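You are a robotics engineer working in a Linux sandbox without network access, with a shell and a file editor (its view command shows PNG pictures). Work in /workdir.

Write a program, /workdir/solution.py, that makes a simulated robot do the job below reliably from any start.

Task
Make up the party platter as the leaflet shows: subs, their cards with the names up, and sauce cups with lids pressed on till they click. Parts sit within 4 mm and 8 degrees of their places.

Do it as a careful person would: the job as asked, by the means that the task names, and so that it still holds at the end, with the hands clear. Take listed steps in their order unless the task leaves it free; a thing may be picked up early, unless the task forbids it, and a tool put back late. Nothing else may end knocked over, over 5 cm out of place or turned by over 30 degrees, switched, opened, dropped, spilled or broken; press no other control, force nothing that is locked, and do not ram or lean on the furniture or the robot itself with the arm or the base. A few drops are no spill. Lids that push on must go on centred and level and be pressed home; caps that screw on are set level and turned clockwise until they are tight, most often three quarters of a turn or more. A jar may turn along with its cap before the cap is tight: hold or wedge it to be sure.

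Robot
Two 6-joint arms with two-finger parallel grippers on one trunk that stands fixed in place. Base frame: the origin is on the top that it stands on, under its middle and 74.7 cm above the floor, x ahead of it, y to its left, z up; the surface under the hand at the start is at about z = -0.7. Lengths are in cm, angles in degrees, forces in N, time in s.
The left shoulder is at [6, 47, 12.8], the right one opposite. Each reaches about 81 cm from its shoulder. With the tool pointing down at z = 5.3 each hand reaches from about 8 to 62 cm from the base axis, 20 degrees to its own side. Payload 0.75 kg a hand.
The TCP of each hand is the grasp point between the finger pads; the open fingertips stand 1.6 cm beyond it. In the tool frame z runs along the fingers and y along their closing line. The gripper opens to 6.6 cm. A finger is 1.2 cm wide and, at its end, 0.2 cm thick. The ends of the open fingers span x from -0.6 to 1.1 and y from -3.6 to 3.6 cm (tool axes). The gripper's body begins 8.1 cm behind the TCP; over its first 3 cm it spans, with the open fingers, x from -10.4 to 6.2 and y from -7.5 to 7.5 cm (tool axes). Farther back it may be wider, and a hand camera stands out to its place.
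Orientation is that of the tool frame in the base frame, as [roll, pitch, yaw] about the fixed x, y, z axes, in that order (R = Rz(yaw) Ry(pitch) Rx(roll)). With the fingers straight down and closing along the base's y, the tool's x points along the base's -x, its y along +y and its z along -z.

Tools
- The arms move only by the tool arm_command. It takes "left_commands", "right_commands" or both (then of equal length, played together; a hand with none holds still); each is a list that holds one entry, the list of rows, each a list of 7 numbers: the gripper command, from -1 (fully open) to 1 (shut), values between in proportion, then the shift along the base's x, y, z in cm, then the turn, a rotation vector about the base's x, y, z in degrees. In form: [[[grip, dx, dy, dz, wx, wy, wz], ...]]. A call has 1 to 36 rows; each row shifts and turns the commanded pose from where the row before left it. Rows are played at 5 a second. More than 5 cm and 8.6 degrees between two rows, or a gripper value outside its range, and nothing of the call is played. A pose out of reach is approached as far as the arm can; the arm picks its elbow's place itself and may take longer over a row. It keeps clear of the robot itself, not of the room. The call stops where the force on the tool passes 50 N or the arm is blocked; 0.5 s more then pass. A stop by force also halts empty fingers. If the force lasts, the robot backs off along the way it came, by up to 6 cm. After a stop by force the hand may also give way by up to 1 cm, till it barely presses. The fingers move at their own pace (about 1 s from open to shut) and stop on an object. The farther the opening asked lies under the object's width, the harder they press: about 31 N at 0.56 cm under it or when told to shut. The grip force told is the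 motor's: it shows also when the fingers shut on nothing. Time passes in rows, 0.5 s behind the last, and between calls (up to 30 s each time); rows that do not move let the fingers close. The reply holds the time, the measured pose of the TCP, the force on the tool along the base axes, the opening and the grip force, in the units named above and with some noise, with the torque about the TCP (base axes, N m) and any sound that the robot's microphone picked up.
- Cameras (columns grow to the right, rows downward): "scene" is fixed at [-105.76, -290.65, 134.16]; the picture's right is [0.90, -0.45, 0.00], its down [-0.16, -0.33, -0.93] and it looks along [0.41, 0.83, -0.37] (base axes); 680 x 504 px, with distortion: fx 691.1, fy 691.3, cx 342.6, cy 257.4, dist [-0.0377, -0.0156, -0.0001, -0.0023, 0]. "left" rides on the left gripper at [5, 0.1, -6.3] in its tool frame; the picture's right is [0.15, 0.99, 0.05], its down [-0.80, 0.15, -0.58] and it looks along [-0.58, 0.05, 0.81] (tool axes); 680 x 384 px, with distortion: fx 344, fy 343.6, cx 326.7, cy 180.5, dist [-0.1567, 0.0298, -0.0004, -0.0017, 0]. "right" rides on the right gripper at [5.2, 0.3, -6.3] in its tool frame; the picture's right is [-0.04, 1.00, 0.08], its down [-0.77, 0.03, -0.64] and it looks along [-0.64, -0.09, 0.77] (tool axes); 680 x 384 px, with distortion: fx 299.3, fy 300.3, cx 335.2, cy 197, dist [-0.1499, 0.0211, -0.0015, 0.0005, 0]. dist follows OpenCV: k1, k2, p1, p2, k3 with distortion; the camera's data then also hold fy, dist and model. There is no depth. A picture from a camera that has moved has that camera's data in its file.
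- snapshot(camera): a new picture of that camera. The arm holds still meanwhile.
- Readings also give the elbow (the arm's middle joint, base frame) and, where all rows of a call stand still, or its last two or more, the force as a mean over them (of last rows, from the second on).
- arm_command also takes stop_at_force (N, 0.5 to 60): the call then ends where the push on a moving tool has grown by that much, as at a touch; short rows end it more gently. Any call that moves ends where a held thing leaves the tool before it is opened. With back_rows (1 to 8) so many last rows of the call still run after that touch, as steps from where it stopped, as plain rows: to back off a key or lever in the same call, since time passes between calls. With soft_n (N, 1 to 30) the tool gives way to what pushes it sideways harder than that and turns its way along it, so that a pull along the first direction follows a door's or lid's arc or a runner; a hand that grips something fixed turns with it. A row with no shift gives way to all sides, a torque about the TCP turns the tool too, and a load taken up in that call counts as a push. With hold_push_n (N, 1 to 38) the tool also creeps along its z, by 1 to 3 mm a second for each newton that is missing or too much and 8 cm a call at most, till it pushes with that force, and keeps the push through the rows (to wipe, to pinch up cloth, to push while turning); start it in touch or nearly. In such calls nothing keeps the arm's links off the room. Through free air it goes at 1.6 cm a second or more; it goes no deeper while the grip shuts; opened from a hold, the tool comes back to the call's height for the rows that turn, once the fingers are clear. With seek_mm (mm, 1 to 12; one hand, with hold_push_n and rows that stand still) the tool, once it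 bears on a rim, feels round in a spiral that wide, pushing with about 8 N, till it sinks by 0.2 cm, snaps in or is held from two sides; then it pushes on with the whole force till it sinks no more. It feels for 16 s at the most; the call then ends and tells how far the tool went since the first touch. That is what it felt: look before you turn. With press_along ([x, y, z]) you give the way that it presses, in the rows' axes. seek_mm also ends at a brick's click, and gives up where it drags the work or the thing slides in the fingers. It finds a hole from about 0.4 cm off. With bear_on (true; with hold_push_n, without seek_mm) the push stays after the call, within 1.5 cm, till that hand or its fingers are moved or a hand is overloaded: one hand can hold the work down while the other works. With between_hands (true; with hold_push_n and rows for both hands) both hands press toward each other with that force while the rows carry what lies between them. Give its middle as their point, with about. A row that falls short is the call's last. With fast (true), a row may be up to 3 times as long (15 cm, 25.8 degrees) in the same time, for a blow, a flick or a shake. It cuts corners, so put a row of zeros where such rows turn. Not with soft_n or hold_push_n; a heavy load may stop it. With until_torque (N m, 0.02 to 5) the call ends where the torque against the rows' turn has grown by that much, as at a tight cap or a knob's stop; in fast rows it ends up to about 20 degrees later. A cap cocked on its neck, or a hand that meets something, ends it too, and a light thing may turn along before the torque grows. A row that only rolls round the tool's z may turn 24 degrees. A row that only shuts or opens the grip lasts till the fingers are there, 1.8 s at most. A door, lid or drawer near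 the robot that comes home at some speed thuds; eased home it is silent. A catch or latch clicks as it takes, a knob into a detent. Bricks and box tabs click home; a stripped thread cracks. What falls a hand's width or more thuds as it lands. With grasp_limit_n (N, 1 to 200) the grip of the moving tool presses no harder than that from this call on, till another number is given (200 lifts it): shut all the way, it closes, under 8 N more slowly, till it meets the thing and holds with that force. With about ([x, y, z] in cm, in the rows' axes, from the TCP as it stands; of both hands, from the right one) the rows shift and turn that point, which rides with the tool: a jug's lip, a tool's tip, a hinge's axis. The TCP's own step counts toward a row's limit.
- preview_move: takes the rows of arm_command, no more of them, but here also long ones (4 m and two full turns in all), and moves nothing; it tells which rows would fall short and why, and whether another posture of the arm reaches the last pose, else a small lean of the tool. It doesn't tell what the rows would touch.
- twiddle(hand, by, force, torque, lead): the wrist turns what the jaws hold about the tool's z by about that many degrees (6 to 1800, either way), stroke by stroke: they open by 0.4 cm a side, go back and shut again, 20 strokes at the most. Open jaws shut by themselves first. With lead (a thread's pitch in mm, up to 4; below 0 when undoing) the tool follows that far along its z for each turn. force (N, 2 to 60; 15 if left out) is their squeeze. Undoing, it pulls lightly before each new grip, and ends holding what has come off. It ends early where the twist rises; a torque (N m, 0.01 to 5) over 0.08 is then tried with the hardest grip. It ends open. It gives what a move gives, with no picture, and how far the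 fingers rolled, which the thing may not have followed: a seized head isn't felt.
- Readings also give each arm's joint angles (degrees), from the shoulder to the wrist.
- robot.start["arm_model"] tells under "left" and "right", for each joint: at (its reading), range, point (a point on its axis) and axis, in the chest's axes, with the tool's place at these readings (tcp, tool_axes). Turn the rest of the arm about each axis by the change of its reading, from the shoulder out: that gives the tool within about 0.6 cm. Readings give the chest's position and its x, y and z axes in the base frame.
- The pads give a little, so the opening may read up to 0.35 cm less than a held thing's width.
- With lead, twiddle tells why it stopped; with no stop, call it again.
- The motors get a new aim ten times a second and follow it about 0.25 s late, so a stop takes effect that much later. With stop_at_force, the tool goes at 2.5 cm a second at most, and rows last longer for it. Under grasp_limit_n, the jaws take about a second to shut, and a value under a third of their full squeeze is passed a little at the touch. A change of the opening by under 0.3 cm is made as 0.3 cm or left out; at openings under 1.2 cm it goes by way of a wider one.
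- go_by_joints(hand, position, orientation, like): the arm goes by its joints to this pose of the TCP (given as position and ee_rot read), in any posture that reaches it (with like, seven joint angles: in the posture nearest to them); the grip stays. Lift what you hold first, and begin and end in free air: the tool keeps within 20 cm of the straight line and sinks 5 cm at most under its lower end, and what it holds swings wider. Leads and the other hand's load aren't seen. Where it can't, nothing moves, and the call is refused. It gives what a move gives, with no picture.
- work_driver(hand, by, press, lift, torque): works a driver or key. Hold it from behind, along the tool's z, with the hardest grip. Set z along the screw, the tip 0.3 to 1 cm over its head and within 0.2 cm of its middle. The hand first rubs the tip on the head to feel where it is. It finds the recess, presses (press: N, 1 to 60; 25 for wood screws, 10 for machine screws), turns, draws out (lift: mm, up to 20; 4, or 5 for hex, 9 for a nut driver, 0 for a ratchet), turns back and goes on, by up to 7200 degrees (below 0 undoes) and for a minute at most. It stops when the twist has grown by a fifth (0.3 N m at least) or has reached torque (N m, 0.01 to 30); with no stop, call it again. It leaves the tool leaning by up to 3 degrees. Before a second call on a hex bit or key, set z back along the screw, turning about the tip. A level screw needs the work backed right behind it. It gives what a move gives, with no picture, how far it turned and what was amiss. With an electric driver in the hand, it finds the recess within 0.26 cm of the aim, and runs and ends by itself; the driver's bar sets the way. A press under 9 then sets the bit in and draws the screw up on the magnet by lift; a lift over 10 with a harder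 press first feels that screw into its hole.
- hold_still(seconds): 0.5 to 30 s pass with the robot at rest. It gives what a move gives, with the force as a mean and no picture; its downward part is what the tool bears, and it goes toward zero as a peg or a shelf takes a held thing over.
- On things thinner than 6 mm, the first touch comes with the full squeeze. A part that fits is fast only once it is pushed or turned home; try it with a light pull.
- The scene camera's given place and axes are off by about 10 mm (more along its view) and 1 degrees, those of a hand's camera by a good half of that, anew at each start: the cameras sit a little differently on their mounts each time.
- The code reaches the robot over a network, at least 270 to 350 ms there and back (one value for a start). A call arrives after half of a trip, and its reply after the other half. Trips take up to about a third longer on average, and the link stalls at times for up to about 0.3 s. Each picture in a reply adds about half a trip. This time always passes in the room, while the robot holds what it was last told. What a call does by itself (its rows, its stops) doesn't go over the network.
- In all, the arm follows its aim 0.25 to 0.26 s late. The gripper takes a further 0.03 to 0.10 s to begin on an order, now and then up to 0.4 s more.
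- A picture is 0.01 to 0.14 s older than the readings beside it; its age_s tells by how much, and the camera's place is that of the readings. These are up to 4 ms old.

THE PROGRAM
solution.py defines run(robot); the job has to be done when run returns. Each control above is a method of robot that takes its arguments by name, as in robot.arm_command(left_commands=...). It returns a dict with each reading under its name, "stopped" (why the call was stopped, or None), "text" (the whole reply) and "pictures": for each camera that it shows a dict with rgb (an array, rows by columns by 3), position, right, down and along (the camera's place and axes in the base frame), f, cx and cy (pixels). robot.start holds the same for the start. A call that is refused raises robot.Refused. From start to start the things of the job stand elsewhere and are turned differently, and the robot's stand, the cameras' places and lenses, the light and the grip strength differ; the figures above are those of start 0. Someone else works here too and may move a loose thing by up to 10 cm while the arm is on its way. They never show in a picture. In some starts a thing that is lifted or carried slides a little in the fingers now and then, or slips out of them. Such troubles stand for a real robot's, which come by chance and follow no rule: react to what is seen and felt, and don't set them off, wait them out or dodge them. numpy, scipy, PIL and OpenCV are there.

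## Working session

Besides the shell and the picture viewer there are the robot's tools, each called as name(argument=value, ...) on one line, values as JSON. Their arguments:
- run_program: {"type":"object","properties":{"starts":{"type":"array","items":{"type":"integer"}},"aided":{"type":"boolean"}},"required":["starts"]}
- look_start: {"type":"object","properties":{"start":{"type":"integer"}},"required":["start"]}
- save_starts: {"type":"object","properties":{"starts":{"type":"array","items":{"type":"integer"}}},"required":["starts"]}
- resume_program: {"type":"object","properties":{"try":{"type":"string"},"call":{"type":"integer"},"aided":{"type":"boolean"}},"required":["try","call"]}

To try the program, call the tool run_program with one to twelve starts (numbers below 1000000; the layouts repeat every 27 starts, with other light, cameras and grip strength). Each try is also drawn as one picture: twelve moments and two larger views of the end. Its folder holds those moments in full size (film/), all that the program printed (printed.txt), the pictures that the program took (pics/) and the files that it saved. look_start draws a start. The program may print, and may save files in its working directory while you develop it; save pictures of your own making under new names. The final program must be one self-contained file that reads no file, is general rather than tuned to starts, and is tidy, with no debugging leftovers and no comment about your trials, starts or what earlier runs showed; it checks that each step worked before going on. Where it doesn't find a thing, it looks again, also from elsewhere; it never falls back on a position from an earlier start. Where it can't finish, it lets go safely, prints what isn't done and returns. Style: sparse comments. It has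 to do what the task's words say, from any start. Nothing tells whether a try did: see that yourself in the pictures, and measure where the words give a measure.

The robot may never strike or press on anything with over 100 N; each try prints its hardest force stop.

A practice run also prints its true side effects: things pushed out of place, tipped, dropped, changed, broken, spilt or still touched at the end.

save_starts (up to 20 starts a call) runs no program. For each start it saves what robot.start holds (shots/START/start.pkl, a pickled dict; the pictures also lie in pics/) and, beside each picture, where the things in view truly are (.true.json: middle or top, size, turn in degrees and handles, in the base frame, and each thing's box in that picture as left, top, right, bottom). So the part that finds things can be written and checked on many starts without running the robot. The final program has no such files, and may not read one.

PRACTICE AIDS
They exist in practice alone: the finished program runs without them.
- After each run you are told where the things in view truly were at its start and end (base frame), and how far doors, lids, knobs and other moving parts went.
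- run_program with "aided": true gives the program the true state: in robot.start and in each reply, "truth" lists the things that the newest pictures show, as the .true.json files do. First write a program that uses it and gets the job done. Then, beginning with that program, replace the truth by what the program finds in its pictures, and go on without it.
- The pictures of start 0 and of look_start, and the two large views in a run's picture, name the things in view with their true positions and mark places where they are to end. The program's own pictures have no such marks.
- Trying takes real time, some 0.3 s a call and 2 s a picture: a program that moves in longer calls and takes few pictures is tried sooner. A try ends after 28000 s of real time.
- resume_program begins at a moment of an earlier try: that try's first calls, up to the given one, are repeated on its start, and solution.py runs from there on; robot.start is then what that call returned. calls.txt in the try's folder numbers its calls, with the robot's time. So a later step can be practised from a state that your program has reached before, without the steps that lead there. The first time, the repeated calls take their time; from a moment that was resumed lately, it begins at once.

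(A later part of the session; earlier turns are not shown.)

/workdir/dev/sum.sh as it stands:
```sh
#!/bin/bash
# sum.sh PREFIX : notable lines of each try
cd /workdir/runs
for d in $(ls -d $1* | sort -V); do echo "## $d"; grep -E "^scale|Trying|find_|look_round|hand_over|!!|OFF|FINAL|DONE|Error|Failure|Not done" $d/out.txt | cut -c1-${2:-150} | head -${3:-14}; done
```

run_program(starts=[1,2,3,4,5,6], aided=true)

```text
start 1: the program ran to its end; ended at 2539 s after 1290 calls; force stops 0; side effects: none; picture: runs/028_start1/film.png
truly, at the start (base frame, cm): party platter middle [34.7, 16.3, 0.7], turned -79.0 degrees; ham sub middle [34.0, 43.8, 3.5], turned -124.0 degrees; ham sub middle [24.8, 60.5, 3.5], turned 48.0 degrees; ham card middle [49.8, -8.6, 4.2], turned -83.0 degrees; turkey sub middle [24.0, 43.2, 3.5], turned 97.0 degrees; turkey sub middle [44.7, 48.8, 3.5], turned -38.0 degrees; turkey card middle [45.0, -9.2, 4.2], turned -83.0 degrees; veggie sub middle [44.8, 59.4, 3.5], turned -169.0 degrees; veggie sub middle [15.0, 20.7, 2.3], turned -75.0 degrees; veggie card middle [40.3, -9.7, 4.2], turned 97.0 degrees; marinara sauce cup middle [30.2, -14.1, 1.6], turned 14.0 degrees; garlic sauce cup middle [39.4, -28.4, 1.6], turned -46.0 degrees; honey mustard sauce cup middle [18.6, -13.2, 1.6], turned 174.0 degrees; sauce lid middle [16.2, 2.8, 0.3], turned -47.0 degrees; sauce lid middle [29.4, -27.5, 0.3], turned 7.0 degrees; sauce lid middle [54.4, -30.1, 0.3], turned 43.0 degrees
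truly, at the end (base frame, cm): party platter middle [34.1, 17.0, 0.7], turned -76.0 degrees; ham sub middle [37.8, 28.5, 2.8], turned 104.0 degrees; ham sub middle [30.6, 26.7, 2.8], turned -76.0 degrees; ham card middle [43.0, 29.7, 4.2], turned 104.0 degrees; turkey sub middle [32.9, 16.6, 2.8], turned 104.0 degrees; turkey sub middle [40.1, 18.3, 2.8], turned -76.0 degrees; turkey card middle [45.1, 19.6, 4.2], turned -77.0 degrees; veggie sub middle [35.2, 6.5, 2.8], turned 104.0 degrees; veggie sub middle [42.5, 8.2, 2.8], turned -77.0 degrees; veggie card middle [47.6, 9.4, 4.2], turned 103.0 degrees; marinara sauce cup middle [22.5, 26.5, 2.0], turned 117.0 degrees; garlic sauce cup middle [24.4, 18.5, 2.0], turned 148.0 degrees; pesto sauce cup middle [26.2, 10.8, 2.0], turned -25.0 degrees; honey mustard sauce cup middle [28.2, 3.3, 2.0], turned 158.0 degrees; sauce lid middle [22.5, 26.5, 3.7], turned -2.0 degrees; sauce lid middle [24.4, 18.5, 3.7], turned 172.0 degrees
DONE

start 2: the program ran to its end; ended at 1636 s after 775 calls; force stops 0; side effects: none; picture: runs/028_start2/film.png
truly, at the start (base frame, cm): party platter middle [35.2, -11.0, 0.2], turned -92.0 degrees; ham sub middle [37.9, 42.0, 1.9], turned 142.0 degrees; ham sub middle [41.0, 27.5, 3.0], turned -11.0 degrees; ham card middle [37.2, -37.0, 3.7], turned 85.0 degrees; turkey sub middle [37.6, 16.7, 3.0], turned -108.0 degrees; turkey sub middle [18.6, 27.7, 2.6], turned -8.0 degrees; turkey card middle [46.6, -37.9, 3.7], turned -95.0 degrees; veggie sub middle [54.9, 21.0, 1.9], turned 4.0 degrees; veggie sub middle [15.3, 9.8, 1.9], turned -148.0 degrees; veggie card middle [41.9, -37.5, 3.7], turned 85.0 degrees; marinara sauce cup middle [12.2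, -27.5, 1.1], turned 173.0 degrees; garlic sauce cup middle [26.6, -43.7, 1.1], turned 71.0 degrees; pesto sauce cup middle [12.2, -7.5, 1.1], turned 149.0 degrees; honey mustard sauce cup middle [19.0, -50.5, 1.1], turned 94.0 degrees; sauce lid middle [25.0, -61.9, -0.2], turned -91.0 degrees; sauce lid middle [27.7, -33.6, -0.2], turned 26.0 degrees
truly, at the end (base frame, cm): party platter middle [35.1, -11.0, 0.2], turned -92.0 degrees; ham sub middle [41.7, -1.1, 2.3], turned 88.0 degrees; ham sub middle [34.5, -0.7, 2.3], turned -92.0 degrees; ham card middle [46.6, -1.3, 3.7], turned -92.0 degrees; turkey sub middle [41.2, -11.3, 2.3], turned -93.0 degrees; turkey sub middle [33.9, -11.0, 2.3], turned 87.0 degrees; turkey card middle [46.1, -11.6, 3.7], turned -93.0 degrees; veggie sub middle [33.5, -21.1, 2.3], turned -93.0 degrees; veggie sub middle [40.9, -21.4, 2.3], turned -92.0 degrees; veggie card middle [46.0, -21.7, 3.7], turned 88.0 degrees; marinara sauce cup middle [26.8, 0.8, 1.5], turned 126.0 degrees; garlic sauce cup middle [26.5, -6.9, 1.5], turned 114.0 degrees; pesto sauce cup middle [26.1, -14.6, 1.5], turned 101.0 degrees; honey mustard sauce cup middle [25.9, -22.2, 1.5], turned -82.0 degrees; sauce lid middle [25.9, -22.2, 3.2], turned -18.0 degrees; sauce lid middle [26.5, -6.9, 3.2], turned 53.0 degrees
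DONE

start 3: the program ran to its end; ended at 235 s after 120 calls; force stops 0; side effects: none; picture: runs/028_start3/film.png
truly, at the start (base frame, cm): party platter middle [31.3, 7.6, 0.7], turned 1.0 degrees; ham sub middle [16.4, 35.0, 2.4], turned -107.0 degrees; ham sub middle [33.4, 44.5, 3.6], turned -76.0 degrees; ham card middle [52.2, -12.7, 4.3], turned -88.0 degrees; turkey sub middle [30.5, 25.7, 3.6], turned 4.0 degrees; turkey sub middle [48.9, 53.0, 2.4], turned 127.0 degrees; turkey card middle [47.4, -12.9, 4.3], turned -88.0 degrees; veggie sub middle [56.9, 40.9, 2.4], turned 113.0 degrees; veggie sub middle [27.2, 37.9, 3.6], turned 143.0 degrees; veggie card middle [42.6, -13.1, 4.3], turned 92.0 degrees; marinara sauce cup middle [27.7, -19.1, 1.6], turned -55.0 degrees; garlic sauce cup middle [19.3, -16.1, 1.6], turned -175.0 degrees; pesto sauce cup middle [63.6, -28.1, 1.6], turned -5.0 degrees; honey mustard sauce cup middle [37.7, -21.1, 1.6], turned -101.0 degrees; sauce lid middle [18.9, -37.1, 0.3], turned -147.0 degrees; sauce lid middle [11.3, -27.7, 0.3], turned -171.0 degrees
truly, at the end (base frame, cm): party platter middle [31.3, 7.6, 0.7], turned 1.0 degrees; ham sub middle [16.4, 35.0, 2.4], turned -107.0 degrees; ham sub middle [33.4, 44.5, 3.6], turned -76.0 degrees; ham card middle [52.2, -12.7, 4.3], turned -88.0 degrees; turkey sub middle [30.5, 25.7, 3.6], turned 4.0 degrees; turkey sub middle [48.9, 53.0, 2.4], turned 127.0 degrees; turkey card middle [47.4, -12.9, 4.3], turned -88.0 degrees; veggie sub middle [56.9, 40.9, 2.4], turned 113.0 degrees; veggie sub middle [27.2, 37.9, 3.6], turned 143.0 degrees; veggie card middle [42.6, -13.1, 4.3], turned 92.0 degrees; marinara sauce cup middle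 [27.7, -19.1, 1.6], turned -55.0 degrees; garlic sauce cup middle [19.3, -16.1, 1.6], turned -175.0 degrees; pesto sauce cup middle [63.6, -28.1, 1.6], turned -5.0 degrees; honey mustard sauce cup middle [37.7, -21.1, 1.6], turned -101.0 degrees; sauce lid middle [18.9, -37.1, 0.3], turned -147.0 degrees; sauce lid middle [11.3, -27.7, 0.3], turned -171.0 degrees
FAILED Failure("the leaflet can't be read")

start 4: the program ran to its end; ended at 615 s after 294 calls; force stops 0; side effects: none; picture: runs/028_start4/film.png
truly, at the start (base frame, cm): party platter middle [40.7, -1.1, 0.0], turned 92.0 degrees; ham sub middle [17.3, 23.9, 1.7], turned 143.0 degrees; ham sub middle [45.4, 26.5, 2.9], turned -179.0 degrees; ham card middle [42.8, -29.5, 3.5], turned 102.0 degrees; turkey sub middle [19.3, 37.4, 1.7], turned 65.0 degrees; turkey sub middle [55.2, 33.4, 1.7], turned 17.0 degrees; turkey card middle [52.1, -27.5, 3.5], turned 102.0 degrees; veggie sub middle [35.3, 35.3, 2.9], turned 53.0 degrees; veggie sub middle [35.2, 23.1, 2.9], turned 13.0 degrees; veggie card middle [47.5, -28.5, 3.5], turned 102.0 degrees; marinara sauce cup middle [12.1, -12.7, 0.9], turned -24.0 degrees; garlic sauce cup middle [62.4, -33.4, 0.9], turned 101.0 degrees; pesto sauce cup middle [27.7, -36.4, 0.9], turned 118.0 degrees; sauce lid middle [29.0, -50.0, -0.4], turned -92.0 degrees; sauce lid middle [50.8, -47.3, -0.4], turned 46.0 degrees; sauce lid middle [25.2, -23.7, -0.4], turned -110.0 degrees
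truly, at the end (base frame, cm): party platter middle [40.7, -1.1, 0.0], turned 92.0 degrees; ham sub middle [42.5, -11.4, 2.1], turned 91.0 degrees; ham sub middle [35.1, -11.8, 2.1], turned 92.0 degrees; ham card middle [42.8, -29.5, 3.5], turned 102.0 degrees; turkey sub middle [19.3, 37.4, 1.7], turned 65.0 degrees; turkey sub middle [42.1, -1.1, 2.1], turned 91.0 degrees; turkey card middle [52.1, -27.5, 3.5], turned 102.0 degrees; veggie sub middle [35.3, 35.3, 2.9], turned 53.0 degrees; veggie sub middle [35.2, 23.1, 2.9], turned 13.0 degrees; veggie card middle [47.5, -28.5, 3.5], turned 102.0 degrees; marinara sauce cup middle [12.1, -12.7, 0.9], turned -24.0 degrees; garlic sauce cup middle [62.4, -33.4, 0.9], turned 101.0 degrees; pesto sauce cup middle [27.7, -36.4, 0.9], turned 118.0 degrees; sauce lid middle [29.0, -50.0, -0.4], turned -92.0 degrees; sauce lid middle [50.8, -47.3, -0.4], turned 46.0 degrees; sauce lid middle [25.2, -23.7, -0.4], turned -110.0 degrees
FAILED Failure("the turkey sub couldn't be put in place")

start 5: the program ran to its end; ended at 3263 s after 1311 calls; force stops 0; side effects: none; picture: runs/028_start5/film.png
truly, at the start (base frame, cm): party platter middle [32.7, -4.6, 0.6], turned -96.0 degrees; ham sub middle [12.0, 1.6, 2.2], turned -90.0 degrees; ham sub middle [43.2, 31.4, 3.4], turned 68.0 degrees; ham card middle [45.8, -27.9, 4.0], turned 91.0 degrees; turkey sub middle [51.6, 28.5, 2.9], turned -11.0 degrees; turkey sub middle [40.7, 19.6, 3.4], turned 49.0 degrees; turkey card middle [41.1, -27.9, 4.0], turned 91.0 degrees; veggie sub middle [33.8, 30.5, 3.4], turned -125.0 degrees; veggie sub middle [23.4, 26.7, 3.4], turned 106.0 degrees; veggie card middle [36.4, -28.0, 4.0], turned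 91.0 degrees; marinara sauce cup middle [33.3, -49.2, 1.5], turned 10.0 degrees; garlic sauce cup middle [7.4, -29.0, 1.5], turned -108.0 degrees; pesto sauce cup middle [2.2, -12.1, 1.5], turned -104.0 degrees; honey mustard sauce cup middle [25.8, -26.5, 1.5], turned -84.0 degrees; sauce lid middle [20.7, -53.5, 0.2], turned 96.0 degrees; sauce lid middle [22.9, -39.5, 0.2], turned 34.0 degrees
truly, at the end (base frame, cm): party platter middle [32.7, -4.6, 0.6], turned -96.0 degrees; ham sub middle [39.8, 4.9, 2.6], turned 84.0 degrees; ham sub middle [32.6, 5.8, 2.6], turned 85.0 degrees; ham card middle [44.9, 4.3, 4.0], turned -96.0 degrees; turkey sub middle [31.6, -4.4, 2.6], turned -96.0 degrees; turkey sub middle [38.7, -5.4, 2.6], turned 84.0 degrees; turkey card middle [43.8, -5.9, 4.0], turned 84.0 degrees; veggie sub middle [30.3, -14.6, 2.6], turned -96.0 degrees; veggie sub middle [37.8, -15.4, 2.6], turned 83.0 degrees; veggie card middle [42.6, -16.0, 4.0], turned 84.0 degrees; garlic sauce cup middle [24.2, 0.3, 1.9], turned -157.0 degrees; pesto sauce cup middle [23.4, -7.7, 1.9], turned -125.0 degrees; honey mustard sauce cup middle [22.7, -15.3, 1.9], turned -89.0 degrees; sauce lid middle [23.4, -7.7, 3.5], turned 150.0 degrees; sauce lid middle [24.2, 0.3, 3.5], turned 61.0 degrees; sauce lid middle [22.7, -15.3, 3.5], turned -169.0 degrees
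DONE

start 6: the program ran to its end; ended at 869 s after 356 calls; force stops 0; side effects: pp turkey0 broken; the hand isn't clear of pp turkey0; picture: runs/028_start6/film.png
truly, at the start (base frame, cm): party platter middle [40.6, -7.0, 0.4], turned -68.0 degrees; ham sub middle [32.0, 33.4, 3.2], turned 29.0 degrees; ham sub middle [20.2, 31.9, 3.2], turned 152.0 degrees; ham card middle [42.0, -36.5, 3.6], turned -74.0 degrees; turkey sub middle [29.9, 16.4, 3.2], turned -169.0 degrees; turkey sub middle [50.6, 29.7, 2.9], turned 18.0 degrees; turkey card middle [50.3, -34.2, 3.6], turned 106.0 degrees; veggie sub middle [18.0, 6.5, 2.0], turned 126.0 degrees; veggie sub middle [19.8, 21.5, 2.4], turned -93.0 degrees; veggie card middle [46.1, -35.4, 3.6], turned -74.0 degrees; marinara sauce cup middle [24.1, -24.5, 1.3], turned -132.0 degrees; garlic sauce cup middle [16.4, -32.0, 1.3], turned 178.0 degrees; pesto sauce cup middle [37.3, -59.3, 1.3], turned 79.0 degrees; honey mustard sauce cup middle [19.0, -6.0, 1.3], turned -114.0 degrees; sauce lid middle [30.8, -49.0, 0.1], turned 140.0 degrees; sauce lid middle [34.1, -41.8, 0.1], turned 175.0 degrees
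truly, at the end (base frame, cm): party platter middle [40.1, 10.6, 1.4], turned -65.0 degrees; ham sub middle [34.9, 18.5, 3.8], turned -67.0 degrees; ham sub middle [41.4, 21.1, 3.9], turned 115.0 degrees; ham card middle [42.0, -36.5, 3.6], turned -74.0 degrees; turkey sub middle [14.5, -15.1, 3.5], turned -31.0 degrees; turkey sub middle [45.5, 12.7, 3.3], turned -66.0 degrees; turkey card middle [50.3, -34.2, 3.6], turned 106.0 degrees; veggie sub middle [18.0, 6.5, 2.0], turned 126.0 degrees; veggie sub middle [19.8, 21.5, 2.4], turned -93.0 degrees; veggie card middle [46.1, -35.4, 3.6], turned -74.0 degrees; marinara sauce cup middle [24.1, -24.5, 1.3], turned -132.0 degrees; garlic sauce cup middle [16.4, -32.0, 1.3], turned 178.0 degrees; pesto sauce cup middle [37.3, -59.3, 1.3], turned 79.0 degrees; honey mustard sauce cup middle [21.2, -12.6, 1.3], turned -115.0 degrees; sauce lid middle [30.8, -49.0, 0.1], turned 140.0 degrees; sauce lid middle [55.2, -51.6, 0.1], turned -142.0 degrees
FAILED Failure("the turkey sub couldn't be put in place")
```

```bash
cd /workdir && dev/sum.sh 028 130 12
```

```text
## 028_start1
scale 1.014 17 parts
311 find_platter_again 
321 find_platter_again 
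347 find_platter_again 
467 find_platter_again 
546 find_platter_again 
Trying again: the turkey card doesn't go into its slot
635 find_platter_again 
713 find_platter_again 
Trying again: the turkey card doesn't go into its slot
942       move OFF 20 [-0.02 -1.21 -0.05 -1.66  0.48 -2.15] F [ 5. -0.  1.] 
942 find_platter_again 
## 028_start2
scale 0.989 17 parts
121   !! stopped in row 6 (left hand): the held thing left the tool; the commanded pose is now the measured one  
Trying again: stopped in row 6 (left hand): the held thing left the tool; the commanded pose is now the measured one
136       move OFF 25 [-0.4  -0.24 -0.77  0.31  0.3  -0.48] F [-0. -1.  0.] 
137       move OFF 1 [ 0.41 -0.14  0.82 -0.52 -0.47  0.07] F [-1.  1. -2.] 
153 find_again 
169       move OFF 4 [-0.4   0.17 -0.57  0.22  0.74  0.06] F [-1. -0. -4.] 
200   !! None  True
Trying again: out of reach
Trying again: the honey mustard cup doesn't show in the hand
606 find_again 
DONE 769 1615.8 1633 55
## 028_start3
    raise Failure("the leaflet can't be read")
<run_path>.Failure: the leaflet can't be read
## 028_start4
scale 1.008 17 parts
221   !! None  True
Trying again: out of reach
230   !! None  True
Trying again: out of reach
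240   !! None  True
Trying again: out of reach
246   !! None  True
Trying again: out of reach
256   !! None  True
Trying again: out of reach
257   !! None  True
## 028_start5
scale 0.992 17 parts
113       move OFF 29 [-0.54  0.17  0.55  0.63  0.28  0.57] F [1. 9. 1.] 
Trying again: the ham sub sits askew
483 find_platter_again 
493 find_platter_again 
503 find_platter_again 
Trying again: the platter doesn't show
513 find_platter_again 
523 find_platter_again 
533 find_platter_again 
Trying again: the platter doesn't show
543 find_platter_again 
## 028_start6
scale 0.913 17 parts
205       move OFF 4 [-0.1   0.12 -0.72  0.71  0.7   0.04] F [-2.  5.  1.] 
206       move OFF 1 [-0.08  0.23 -0.86  1.05  0.57  0.01] F [ 1. -1. -3.] 
207       move OFF 1 [ 0.08  0.14 -0.84  0.64  0.17  0.07] F [  7. -11.  -2.] 
212       move OFF 7 [-0.12  0.21 -2.04  1.75  1.18 -0.09] F [  8. -13.  -7.] 
Trying again: the turkey sub doesn't show in its place
217 find_again 
Trying again: the turkey sub lies out of reach
248 find_platter_again 
259 find_platter_again 
269 find_platter_again 
Trying again: the platter doesn't show
```

```bash
cd /workdir && wc -l src/*.py && cat src/a_geom.py src/c_arm.py
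```

```text
   152 src/a_geom.py
   259 src/b_vision.py
   266 src/c_arm.py
   172 src/d_platter.py
   449 src/e_parts.py
   170 src/f_plan.py
   214 src/g_survey.py
   211 src/h_hands.py
   126 src/i_job.py
   115 src/x_harness.py
  2134 total
import copy
import itertools

import cv2
import numpy as np
from scipy import ndimage
from scipy.optimize import linear_sum_assignment
from scipy.spatial.transform import Rotation

HANDS = ("left", "right")
UP = np.array([0.0, 0.0, 1.0])


# ---------------------------------------------------------------- geometry

def unit(v):
    v = np.asarray(v, float)
    return v / np.maximum(np.linalg.norm(v, axis=-1, keepdims=True), 1e-12)


def wrap(angle, period=360.0):
    return (angle + period / 2) % period - period / 2


def turn(vector):
    return cv2.Rodrigues(np.radians(np.asarray(vector, float)))[0]


def turn_of(R):
    return Rotation.from_matrix(R[:3, :3]).as_rotvec(degrees=True)


def rot_x(a):
    c, s = np.cos(np.radians(a)), np.sin(np.radians(a))
    return np.array([[1, 0, 0], [0, c, -s], [0, s, c]])


def rot_y(a):
    c, s = np.cos(np.radians(a)), np.sin(np.radians(a))
    return np.array([[c, 0, s], [0, 1, 0], [-s, 0, c]])


def rot_z(a):
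    c, s = np.cos(np.radians(a)), np.sin(np.radians(a))
    return np.array([[c, -s, 0], [s, c, 0], [0, 0, 1]])


def pose(p=(0, 0, 0), R=None):
    T = np.eye(4)
    T[:3, 3] = p
    if R is not None:
        T[:3, :3] = R[:3, :3]
    return T


def inv(T):
    return pose(-T[:3, :3].T @ T[:3, 3], T[:3, :3].T)


def apply(T, points):
    return np.asarray(points, float) @ T[:3, :3].T + T[:3, 3]


def placed(Ts, points):
    """The points as each of the poses carries them."""
    return np.asarray(points, float) @ np.swapaxes(Ts[:, :3, :3], 1, 2) + Ts[:, None, :3, 3]


def nudge(v):
    return pose(v[:3], turn(v[3:6]))


def shifted(T, d):
    return pose(d) @ T


def difference(A, B):
    """Shift and turn, in base axes, that lead from pose B to pose A."""
    return np.r_[A[:3, 3] - B[:3, 3], turn_of(A[:3, :3] @ B[:3, :3].T)]


def moved(T, d):
    return pose(T[:3, 3] + d[:3], turn(d[3:]) @ T[:3, :3])


def bearing(v):
    return np.degrees(np.arctan2(v[1], v[0]))


def heading(a):
    return np.array([np.cos(np.radians(a)), np.sin(np.radians(a)), 0.0])


def angle_between(a, b):
    return np.degrees(np.arccos(np.clip(unit(a) @ unit(b), -1, 1)))


def downward(yaw, pitch=0.0, roll=0.0):
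    """Tool axes: fingers down, camera facing yaw, fingers swung ahead by pitch and to the left by roll."""
    return rot_z(yaw) @ rot_x(roll) @ rot_y(180 - pitch)


class Kinematics:
    """Waist, shoulder, elbow and a spherical wrist; both arms count their angles alike."""

    def __init__(self, model, chest):
        points = np.array(model["point"]) + chest
        self.shoulder = points[1]
        upper = points[3] - points[1]
        self.upper = np.linalg.norm(upper)
        self.fore = np.linalg.norm(points[5] - points[3])
        self.hand = np.linalg.norm(np.array(model["tcp"]) + chest - points[5])
        out = heading(bearing(points[5] - points[1]))
        self.crank = np.degrees(np.arctan2(upper @ out, upper[2])) - model["at"][1]
        self.limits = np.array(model["range"])[[0, 1, 3, 4, 5, 6]]

    def chain(self, q):
        """Tool pose, and a point and an axis for each joint."""
        R0 = rot_z(q[0])
        elbow = self.shoulder + (R0 @ rot_y(q[1] + self.crank))[:, 2] * self.upper
        R2 = R0 @ rot_y(q[1] + q[2])
        wrist = elbow + R2[:, 2] * self.fore
        R3 = R2 @ rot_z(q[3])
        R5 = R3 @ rot_y(q[4]) @ rot_z(q[5])
        points = np.array([self.shoulder, self.shoulder, elbow, wrist, wrist, wrist])
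        axes = np.array([UP, R0[:, 1], R0[:, 1], R2[:, 2], R3[:, 1], R5[:, 2]])
        return pose(wrist + R5[:, 2] * self.hand, R5), points, axes

    def forward(self, q):
        return self.chain(q)[0]

    def wrist(self, T):
        return T[..., :3, 3] - T[..., :3, 2] * self.hand - self.shoulder

    def inverse(self, T):
        w = self.wrist(T)
        d = np.linalg.norm(w, axis=-1)
        bend = np.arccos(np.clip((d * d - self.upper ** 2 - self.fore ** 2) / (2 * self.upper * self.fore), -1, 1))
        lean = np.arccos(w[..., 2] / d) - np.arctan2(self.fore * np.sin(bend), self.upper + self.fore * np.cos(bend))
        swing = np.arctan2(w[..., 1], w[..., 0])
        M = Rotation.from_euler("zy", -np.stack([swing, lean + bend], -1)).as_matrix() @ T[..., :3, :3]
        q = [swing, lean, bend, np.arctan2(M[..., 1, 2], M[..., 0, 2]), np.arccos(np.clip(M[..., 2, 2], -1, 1)),
             np.arctan2(M[..., 2, 1], -M[..., 2, 0])]
        return np.degrees(np.stack(q, -1)) + [0, -self.crank, self.crank, 0, 0, 0]

    def reaches(self, T, slack, spare):
        q = self.inverse(T)
        inside = np.all((q > self.limits[:, 0] + spare) & (q < self.limits[:, 1] - spare), -1)
        near = np.linalg.norm(self.wrist(T), axis=-1) < self.upper + self.fore - slack
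        body = T[..., :3, 3] - 8 * T[..., :3, 2] - self.shoulder
        off_base = (np.hypot(body[..., 0], body[..., 1]) > 16.8 + slack) | (body[..., 2] > 7)
        return near & inside & off_base & (q[..., 2] < 160) & (q[..., 4] > 15) & (np.abs(q[..., 3]) < 100)


# ---------------------------------------------------------------- arms

OPEN = 6.6
TIP = np.array([0.35, 0.0, 1.6])
# Cross-sections of a finger: z, least and greatest x, and inner and outer face beyond half the opening.
FINGER = [(1.61, -0.14, 0.86, 0.0, 0.17), (0.6, -0.5, 1.06, 0.1, 0.63), (-0.9, -1.03, 1.35, 0.24, 1.3),
          (-2.5, -1.6, 1.66, 0.4, 2.02), (-3.1, -1.8, 1.8, 0.45, 3.1), (-4.0, -2.13, 2.0, 0.55, 3.75),
          (-5.5, -2.7, 2.2, 0.7, 3.9), (-8.1, -2.9, 2.2, 0.9, 4.2)]


def finger_bodies(width):
    for side in (1, -1):
        rings = [[(x, side * (y + width / 2), z) for x in (x0, x1) for y in (y0, y1)] for z, x0, x1, y0, y1 in FINGER]
        for a, b in zip(rings, rings[1:]):
            yield np.array(a + b)


def finger_edges(width):
    parts = []
    for side in (1, -1):
        for a, b, bright, count in (((0.855, 0.165, 1.6), (1.565, 1.79, -2.0), (1, 1, 1), 20),
                                    ((0.7, 0.0, 1.61), (0.0, 0.0, 1.61), (0, -1, 1), 5),
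                                    ((-0.14, -0.005, 1.6), (-2.13, 0.545, -4.0), (0, -1, 0), 20)):
            ends = (np.array([a, b]) + [0, width / 2, 0]) * [1, side, 1]
            parts.append(Edges.line(*ends, np.array(bright) * [1, side, 1], count))
    return Edges.join(parts)


def hand_spheres(width):
    """Rows of centre and radius that cover the fingers, the body and its cameras."""
    finger = [(0.36, 0.45, 0.08, 1.5, 0.1), (0.28, 0.52, 0.41, 0.5, 0.31), (0.15, 0.65, 0.82, -1.0, 0.58),
              (0.0, 0.8, 1.22, -2.5, 0.9), (0.0, 1.45, 1.75, -4.7, 1.4), (0.0, 0.8, 1.75, -6.5, 1.4)]
    return np.array([(x + i * dx, j * (y + width / 2), z, r) for x, dx, y, z, r in finger for i in (1, -1) for j in (1, -1)]
                    + [(x, y, -8.7, 1.7) for x in (-1, 1) for y in (-6.4, -3.2, 0, 3.2, 6.4)]
                    + [(5.1, 0, -8, 2.3), (-9.2, 0, -11.7, 3.2), (-7.3, 0, -12.3, 3.0), (-0.7, 0, -11.5, 3.7),
                       (0, 0, -16, 4.7), (0, 0, -20, 5.0)])


class Mishap(Exception):
    pass


class Blocked(Mishap):
    pass


class Arm:
    """Moves one arm in true coordinates, making up for its joint errors and its friction."""

    # Spread of the joint offsets, the base's shift and tilt, and the camera's shift and turn.
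    SPREAD = np.array([1.5, 0.8, 0.8, 3, 2, 3] + [0.6, 0.4, 0.3, 0.4, 0.4] + [0.6] * 3 + [0.5] * 3)
    JOINTS = [0, 1, 3, 4, 5, 6]
    # Each joint rests off its command by its drag, its drag and its sag under load, and a local bias.
    PLAY = np.array([[0.3, 0.1, 0.15, 0.22, 0.11, 0.36], [0, 0.17, 0.25, 0, 0, 0], [0, 0.36, 0.4, 0.3, 0.5, 0], [0] * 6])
    PLAY_SPREAD = np.array([[0.06] * 6, [0, 0.04, 0.06, 0, 0, 0], [0, 0.06, 0.1, 0.3, 0.3, 0], [0.08] * 6])
    STIFFNESS = np.radians([6000, 27000, 25000, 8000, 8000, 1500])

    def __init__(self, robot, name):
        self.robot, self.name = robot, name
        start = robot.start
        model, chest = start["arm_model"][name], np.array(start["chest position"])
        self.kin = Kinematics(model, chest)
        self.side = np.sign(self.kin.shoulder[1])
        tool = pose(np.array(model["tcp"]) + chest, Rotation.from_matrix(np.array(model["tool_axes"]).T).as_matrix())
        self.signs = np.sign(np.sum(self.kin.chain(self.kin.inverse(tool))[2] * np.array(model["axis"])[self.JOINTS], 1))
        picture = start["pictures"].get(name) or robot.snapshot(camera=name)["pictures"][name]
        self.given_mount = inv(tool) @ View(picture).T
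        self.set_errors(np.zeros(len(self.SPREAD)))
        self.load, self.hold, self.clicked = None, None, False
        self.read(start)
        self.asked = self.width
        self.play = self.PLAY.copy()
        self.doubt = np.diag(np.r_[np.zeros(6), self.PLAY_SPREAD.ravel()] ** 2)
        self.lose_aim(0.3)

    def set_errors(self, errors):
        self.errors = errors
        about = pose(self.kin.shoulder)
        self.base = about @ nudge([*errors[6:11], 0]) @ inv(about)
        self.mount = self.given_mount @ nudge(errors[11:])

    def true(self, q):
        return self.base @ self.kin.forward(q + self.errors[:6])

    def motor(self, T):
        return self.kin.inverse(inv(self.base) @ T) - self.errors[:6]

    def reaches(self, T, slack=0.6, spare=7.0):
        return self.kin.reaches(inv(self.base) @ T, slack, spare)

    def drawn_in(self, T, slack=0.9):
        """The pose, moved level towards the shoulder as far as needed to be in reach."""
        w = self.kin.wrist(inv(self.base) @ T)
        most = np.sqrt(max((self.kin.upper + self.kin.fore - slack) ** 2 - w[2] ** 2, 100))
        return shifted(T, -heading(bearing(w)) * max(np.hypot(*w[:2]) - most, 0))

    @property
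    def T(self):
        return self.true(self.q)

    @property
    def holding(self):
        return self.load is not None and self.width > 0.4 * self.load.half[1]

    def spheres(self, Ts, width=None, loaded=True):
        """Centres, for each of the poses, and radii of spheres round the hand, its load and the forearm."""
        spheres = hand_spheres(width or max(self.width, self.asked))
        if self.load and loaded:
            corners = apply(self.hold @ inv(self.load.T), self.load.solid().corners()[::2])
            spheres = np.r_[spheres, np.c_[corners, np.zeros(len(corners))]]
        out = self.kin.wrist(Ts)[:, None]
        forearm = self.kin.shoulder + out * (1 - np.outer([0.12, 0.24, 0.36], [1, 1, 0]))
        return np.hstack([placed(Ts, spheres[:, :3]), forearm]), np.r_[spheres[:, 3], 4, 4, 4]

    def solids(self, fingers=True):
        points = self.kin.chain(self.q)[1]
        fore = pose((points[2] + points[3]) / 2, rot_z(self.q[0]) @ rot_y(self.q[1] + self.q[2]))
        boxes = [((0, 0, -9), (2.7, 7.7, 1.6), 1), ((5.1, 0, -8.3), (2.4, 2.3, 2.4), 1),
                 ((-8, 0, -12), (4, 2.6, 2.8), 2), ((0, 0, -17), (4.5, 4.5, 7.5), 4)]
        for side in (1, -1) * fingers:
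            boxes += [((0.2, side * (self.width / 2 + y), z), (x, y, height), 0)
                      for x, y, z, height in ((0.9, 0.4, 0.7, 0.9), (1.5, 0.9, -1.4, 1.2), (2.5, 1.8, -5.0, 2.4))]
        return [Solid(self.T @ pose(at), half, rounding) for at, half, rounding in boxes] + [
            Solid(fore, (4.5, 4.5, self.kin.fore / 2 + 3), 4)]

    def hulls(self):
        return [solid.corners() for solid in self.solids(False)] + [apply(self.T, body) for body in finger_bodies(self.width)]

    def read(self, reply):
        self.reply = reply
        q = self.signs * np.array(reply[self.name + "_joint angles"])[self.JOINTS]
        T, points, axes = self.kin.chain(q)
        J = np.radians(np.cross(axes, T[:3, 3] - points)).T
        miss = np.array(reply[self.name + "_position"]) - T[:3, 3]
        self.q = q + J.T @ np.linalg.solve(J @ J.T + 0.15 * np.eye(3), miss)
        self.width = reply[self.name + "_gripper_width"]
        self.force = np.array(reply.get(self.name + "_mean force", reply[self.name + "_ft_force"]))
        heard = reply["text"].partition("heard:")[2].partition("\n")[0]
        self.clicked |= "snap" in heard or "click" in heard
        if self.load:
            self.load.T = self.T @ self.hold

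    def send(self, steps, **options):
        grip = float(np.clip(1 - 2 * self.asked / OPEN, -1, 1))
        rows = [[grip, *map(float, step)] for step in steps]
        self.read(self.robot.arm_command(**{self.name + "_commands": [rows]}, **options))
        if self.reply["stopped"] or "out of reach" in self.reply["text"]:
            self.lose_aim()
            raise Blocked(self.reply["stopped"] or "out of reach")

    def lag_terms(self, q, way):
        T, points, axes = self.kin.chain(q)
        levers = [-np.cross(axes, c - points)[:, 2] / 30 for c in (points[2], points[3], T[:3, 3])]
        weight = levers[0] * (np.arange(6) < 2) + levers[1] + 0.7 * levers[2]
        return np.array([-way, -way * np.abs(weight), weight, np.ones(6)])

    def aim_for(self, q, way, push=0.0):
        """What to command for the joints to come to q, with the fingertips pushing straight down."""
        T, points, axes = self.kin.chain(q)
        strain = -push * np.cross(axes, apply(T, TIP) - points)[:, 2] / self.STIFFNESS
        return self.kin.forward(q + strain - np.sum(self.lag_terms(q, way) * self.play, 0))

    def lose_aim(self, by=1.0):
        self.aim = self.aim_for(self.q, np.zeros(6))
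        self.doubt[:6], self.doubt[:, :6] = 0, 0
        self.doubt[:6, :6] = by ** 2 * np.eye(6)

    def follow(self, path, rest=1, free=True, push=0.0):
        """Plays poses one a row. Each joint is led by its lag, which free moves keep measuring."""
        start, aim, steps = self.q, self.aim, []
        q, way, run, pace = start, np.zeros(6), np.zeros(6), 0
        for T in path:
            change = self.motor(T) - q
            go = np.abs(change) > 0.03
            run = np.where(go & (np.sign(change) != way), 0, run) + go * np.abs(change)
            way = np.where(go, np.sign(change), way)
            q, pace = q + go * change, 0.5 * pace + np.abs(change).max()
            last, aim = aim, self.aim_for(q, way, push)
            step = difference(aim, last)
            pieces = int(max(np.linalg.norm(step[:3]) / 4.95, np.linalg.norm(step[3:]) / 8.5)) + 1
            steps += [step / pieces] * pieces
        steps += [np.zeros(6)] * rest
        for k in range(0, len(steps), 36):
            self.send(steps[k:k + 36])
        self.aim = aim
        fade = np.r_[np.ones(24), [np.exp(-np.abs(q - start).max() / 30)] * 6]
        self.doubt = self.doubt * np.outer(fade, fade) + np.diag((1 - fade ** 2) * self.PLAY_SPREAD[3, 0] ** 2)
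        if free:
            direct, went = np.abs(q - start - way * run) < 0.1, self.q - start
            real = np.where(direct, np.sign(went) * (np.abs(went) > 0.08), way)
            q = q + np.sum((self.lag_terms(q, real) - self.lag_terms(q, way)) * self.play, 0)
            self.learn_play(q, real, np.where((real != 0) & (direct | (run > 0.5)), 0.06 + 0.015 * pace, 0.4))

    def learn_play(self, q, way, noise):
        T, points, axes = self.kin.chain(q)
        J = np.c_[np.radians(np.cross(axes, T[:3, 3] - points)), axes @ T[:3, :3]].T
        H = np.hstack([np.linalg.inv(J), *map(np.diag, self.lag_terms(q, way))])
        gain = self.doubt @ H.T @ np.linalg.inv(H @ self.doubt @ H.T + np.diag(noise ** 2))
        change = gain @ (self.q - q)
        self.aim = shifted(self.aim @ pose(R=turn(change[3:6])), change[:3])
        self.play += change[6:].reshape(4, 6)
        self.doubt -= gain @ H @ self.doubt

    def line(self, A, B, step=3.0):
        d = difference(B, A)
        count = int(max(np.linalg.norm(d[:3]) / step, np.linalg.norm(d[3:]) / 7)) + 1
        return [moved(A, d * k / count) for k in range(1, count + 1)]

    def arc(self, A, B, inward=0.0, step=4.2):
        """A way on which the wrist swings round the shoulder while the tool turns about the vertical."""
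        qa, qb = self.motor(A), self.motor(B)
        about = (qb[0] - qa[0]) - (qb[5] - qa[5])
        M = B[:3, :3] @ A[:3, :3].T
        yaw = about + wrap(bearing([M[0, 0] + M[1, 1], M[1, 0] - M[0, 1]]) - about)
        lean = turn_of(rot_z(-yaw) @ M)
        a, b = (np.array([bearing(w), np.hypot(*w[:2]), w[2]]) for w in map(self.kin.wrist, (A, B)))

        def at(t):
            swing, out, up = a + t * (b - a) - [0, 4 * t * (1 - t) * inward, 0]
            R = rot_z(t * yaw) @ turn(t * lean) @ A[:3, :3]
            return pose(self.kin.shoulder + heading(swing) * out + up * UP + R[:, 2] * self.kin.hand, R)

        probe = [at(t) for t in np.linspace(0, 1, 9)]
        d = np.array([difference(n, p) for p, n in zip(probe, probe[1:])])
        count = int(8 * max(np.linalg.norm(d[:, :3], axis=1).max() / step, np.linalg.norm(d[:, 3:], axis=1).max() / 7.8)) + 1
        return [at(k / count) for k in range(1, count + 1)]

    def glide(self, T, step=3.0, **options):
        self.follow(self.line(self.T, T, step), **options)

    def settle(self, T, within=0.06, tries=3):
        for _ in range(tries):
            d = difference(T, self.T)
            if np.linalg.norm(d[:3] * [1, 1, 0.5]) < within and np.linalg.norm(d[3:]) < 8 * within:
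                break
            self.follow([T], rest=2)

    def jaws(self, width, force=None):
        self.asked = width
        self.send([np.zeros(6)] * (4 if force else 1), **({"grasp_limit_n": force} if force else {}))

    def look(self):
        view = View(self.robot.snapshot(camera=self.name)["pictures"][self.name])
        view.hand, view.width = self.name, self.width
        view.q = self.kin.inverse(view.T @ inv(self.given_mount))
        return self.locate(view)

    def locate(self, view):
        view.tool = self.true(view.q)
        view.T = view.tool @ self.mount
        view.free = np.full_like(view.free, 255)
        for body in finger_bodies(view.width):
            view.hide(apply(inv(self.mount), body), 5)
        return view

    def spot(self, swing, out, z, yaw=0.0, pitch=-12.0):
        """A pose given round the shoulder; swing and yaw count towards the other arm."""
        return pose(self.kin.shoulder * [1, 1, 0] + heading(-self.side * swing) * out + z * UP,
                    downward(-self.side * (swing + yaw), pitch))

    def aimed_at(self, point, distance, R):
        """The pose with axes R that has the point in view just beyond the fingertips."""
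        eye = self.mount[:3, 3]
        return pose(point - R @ (eye + distance * unit(np.array([1.6, 0, 1.6]) - eye)), R)
```

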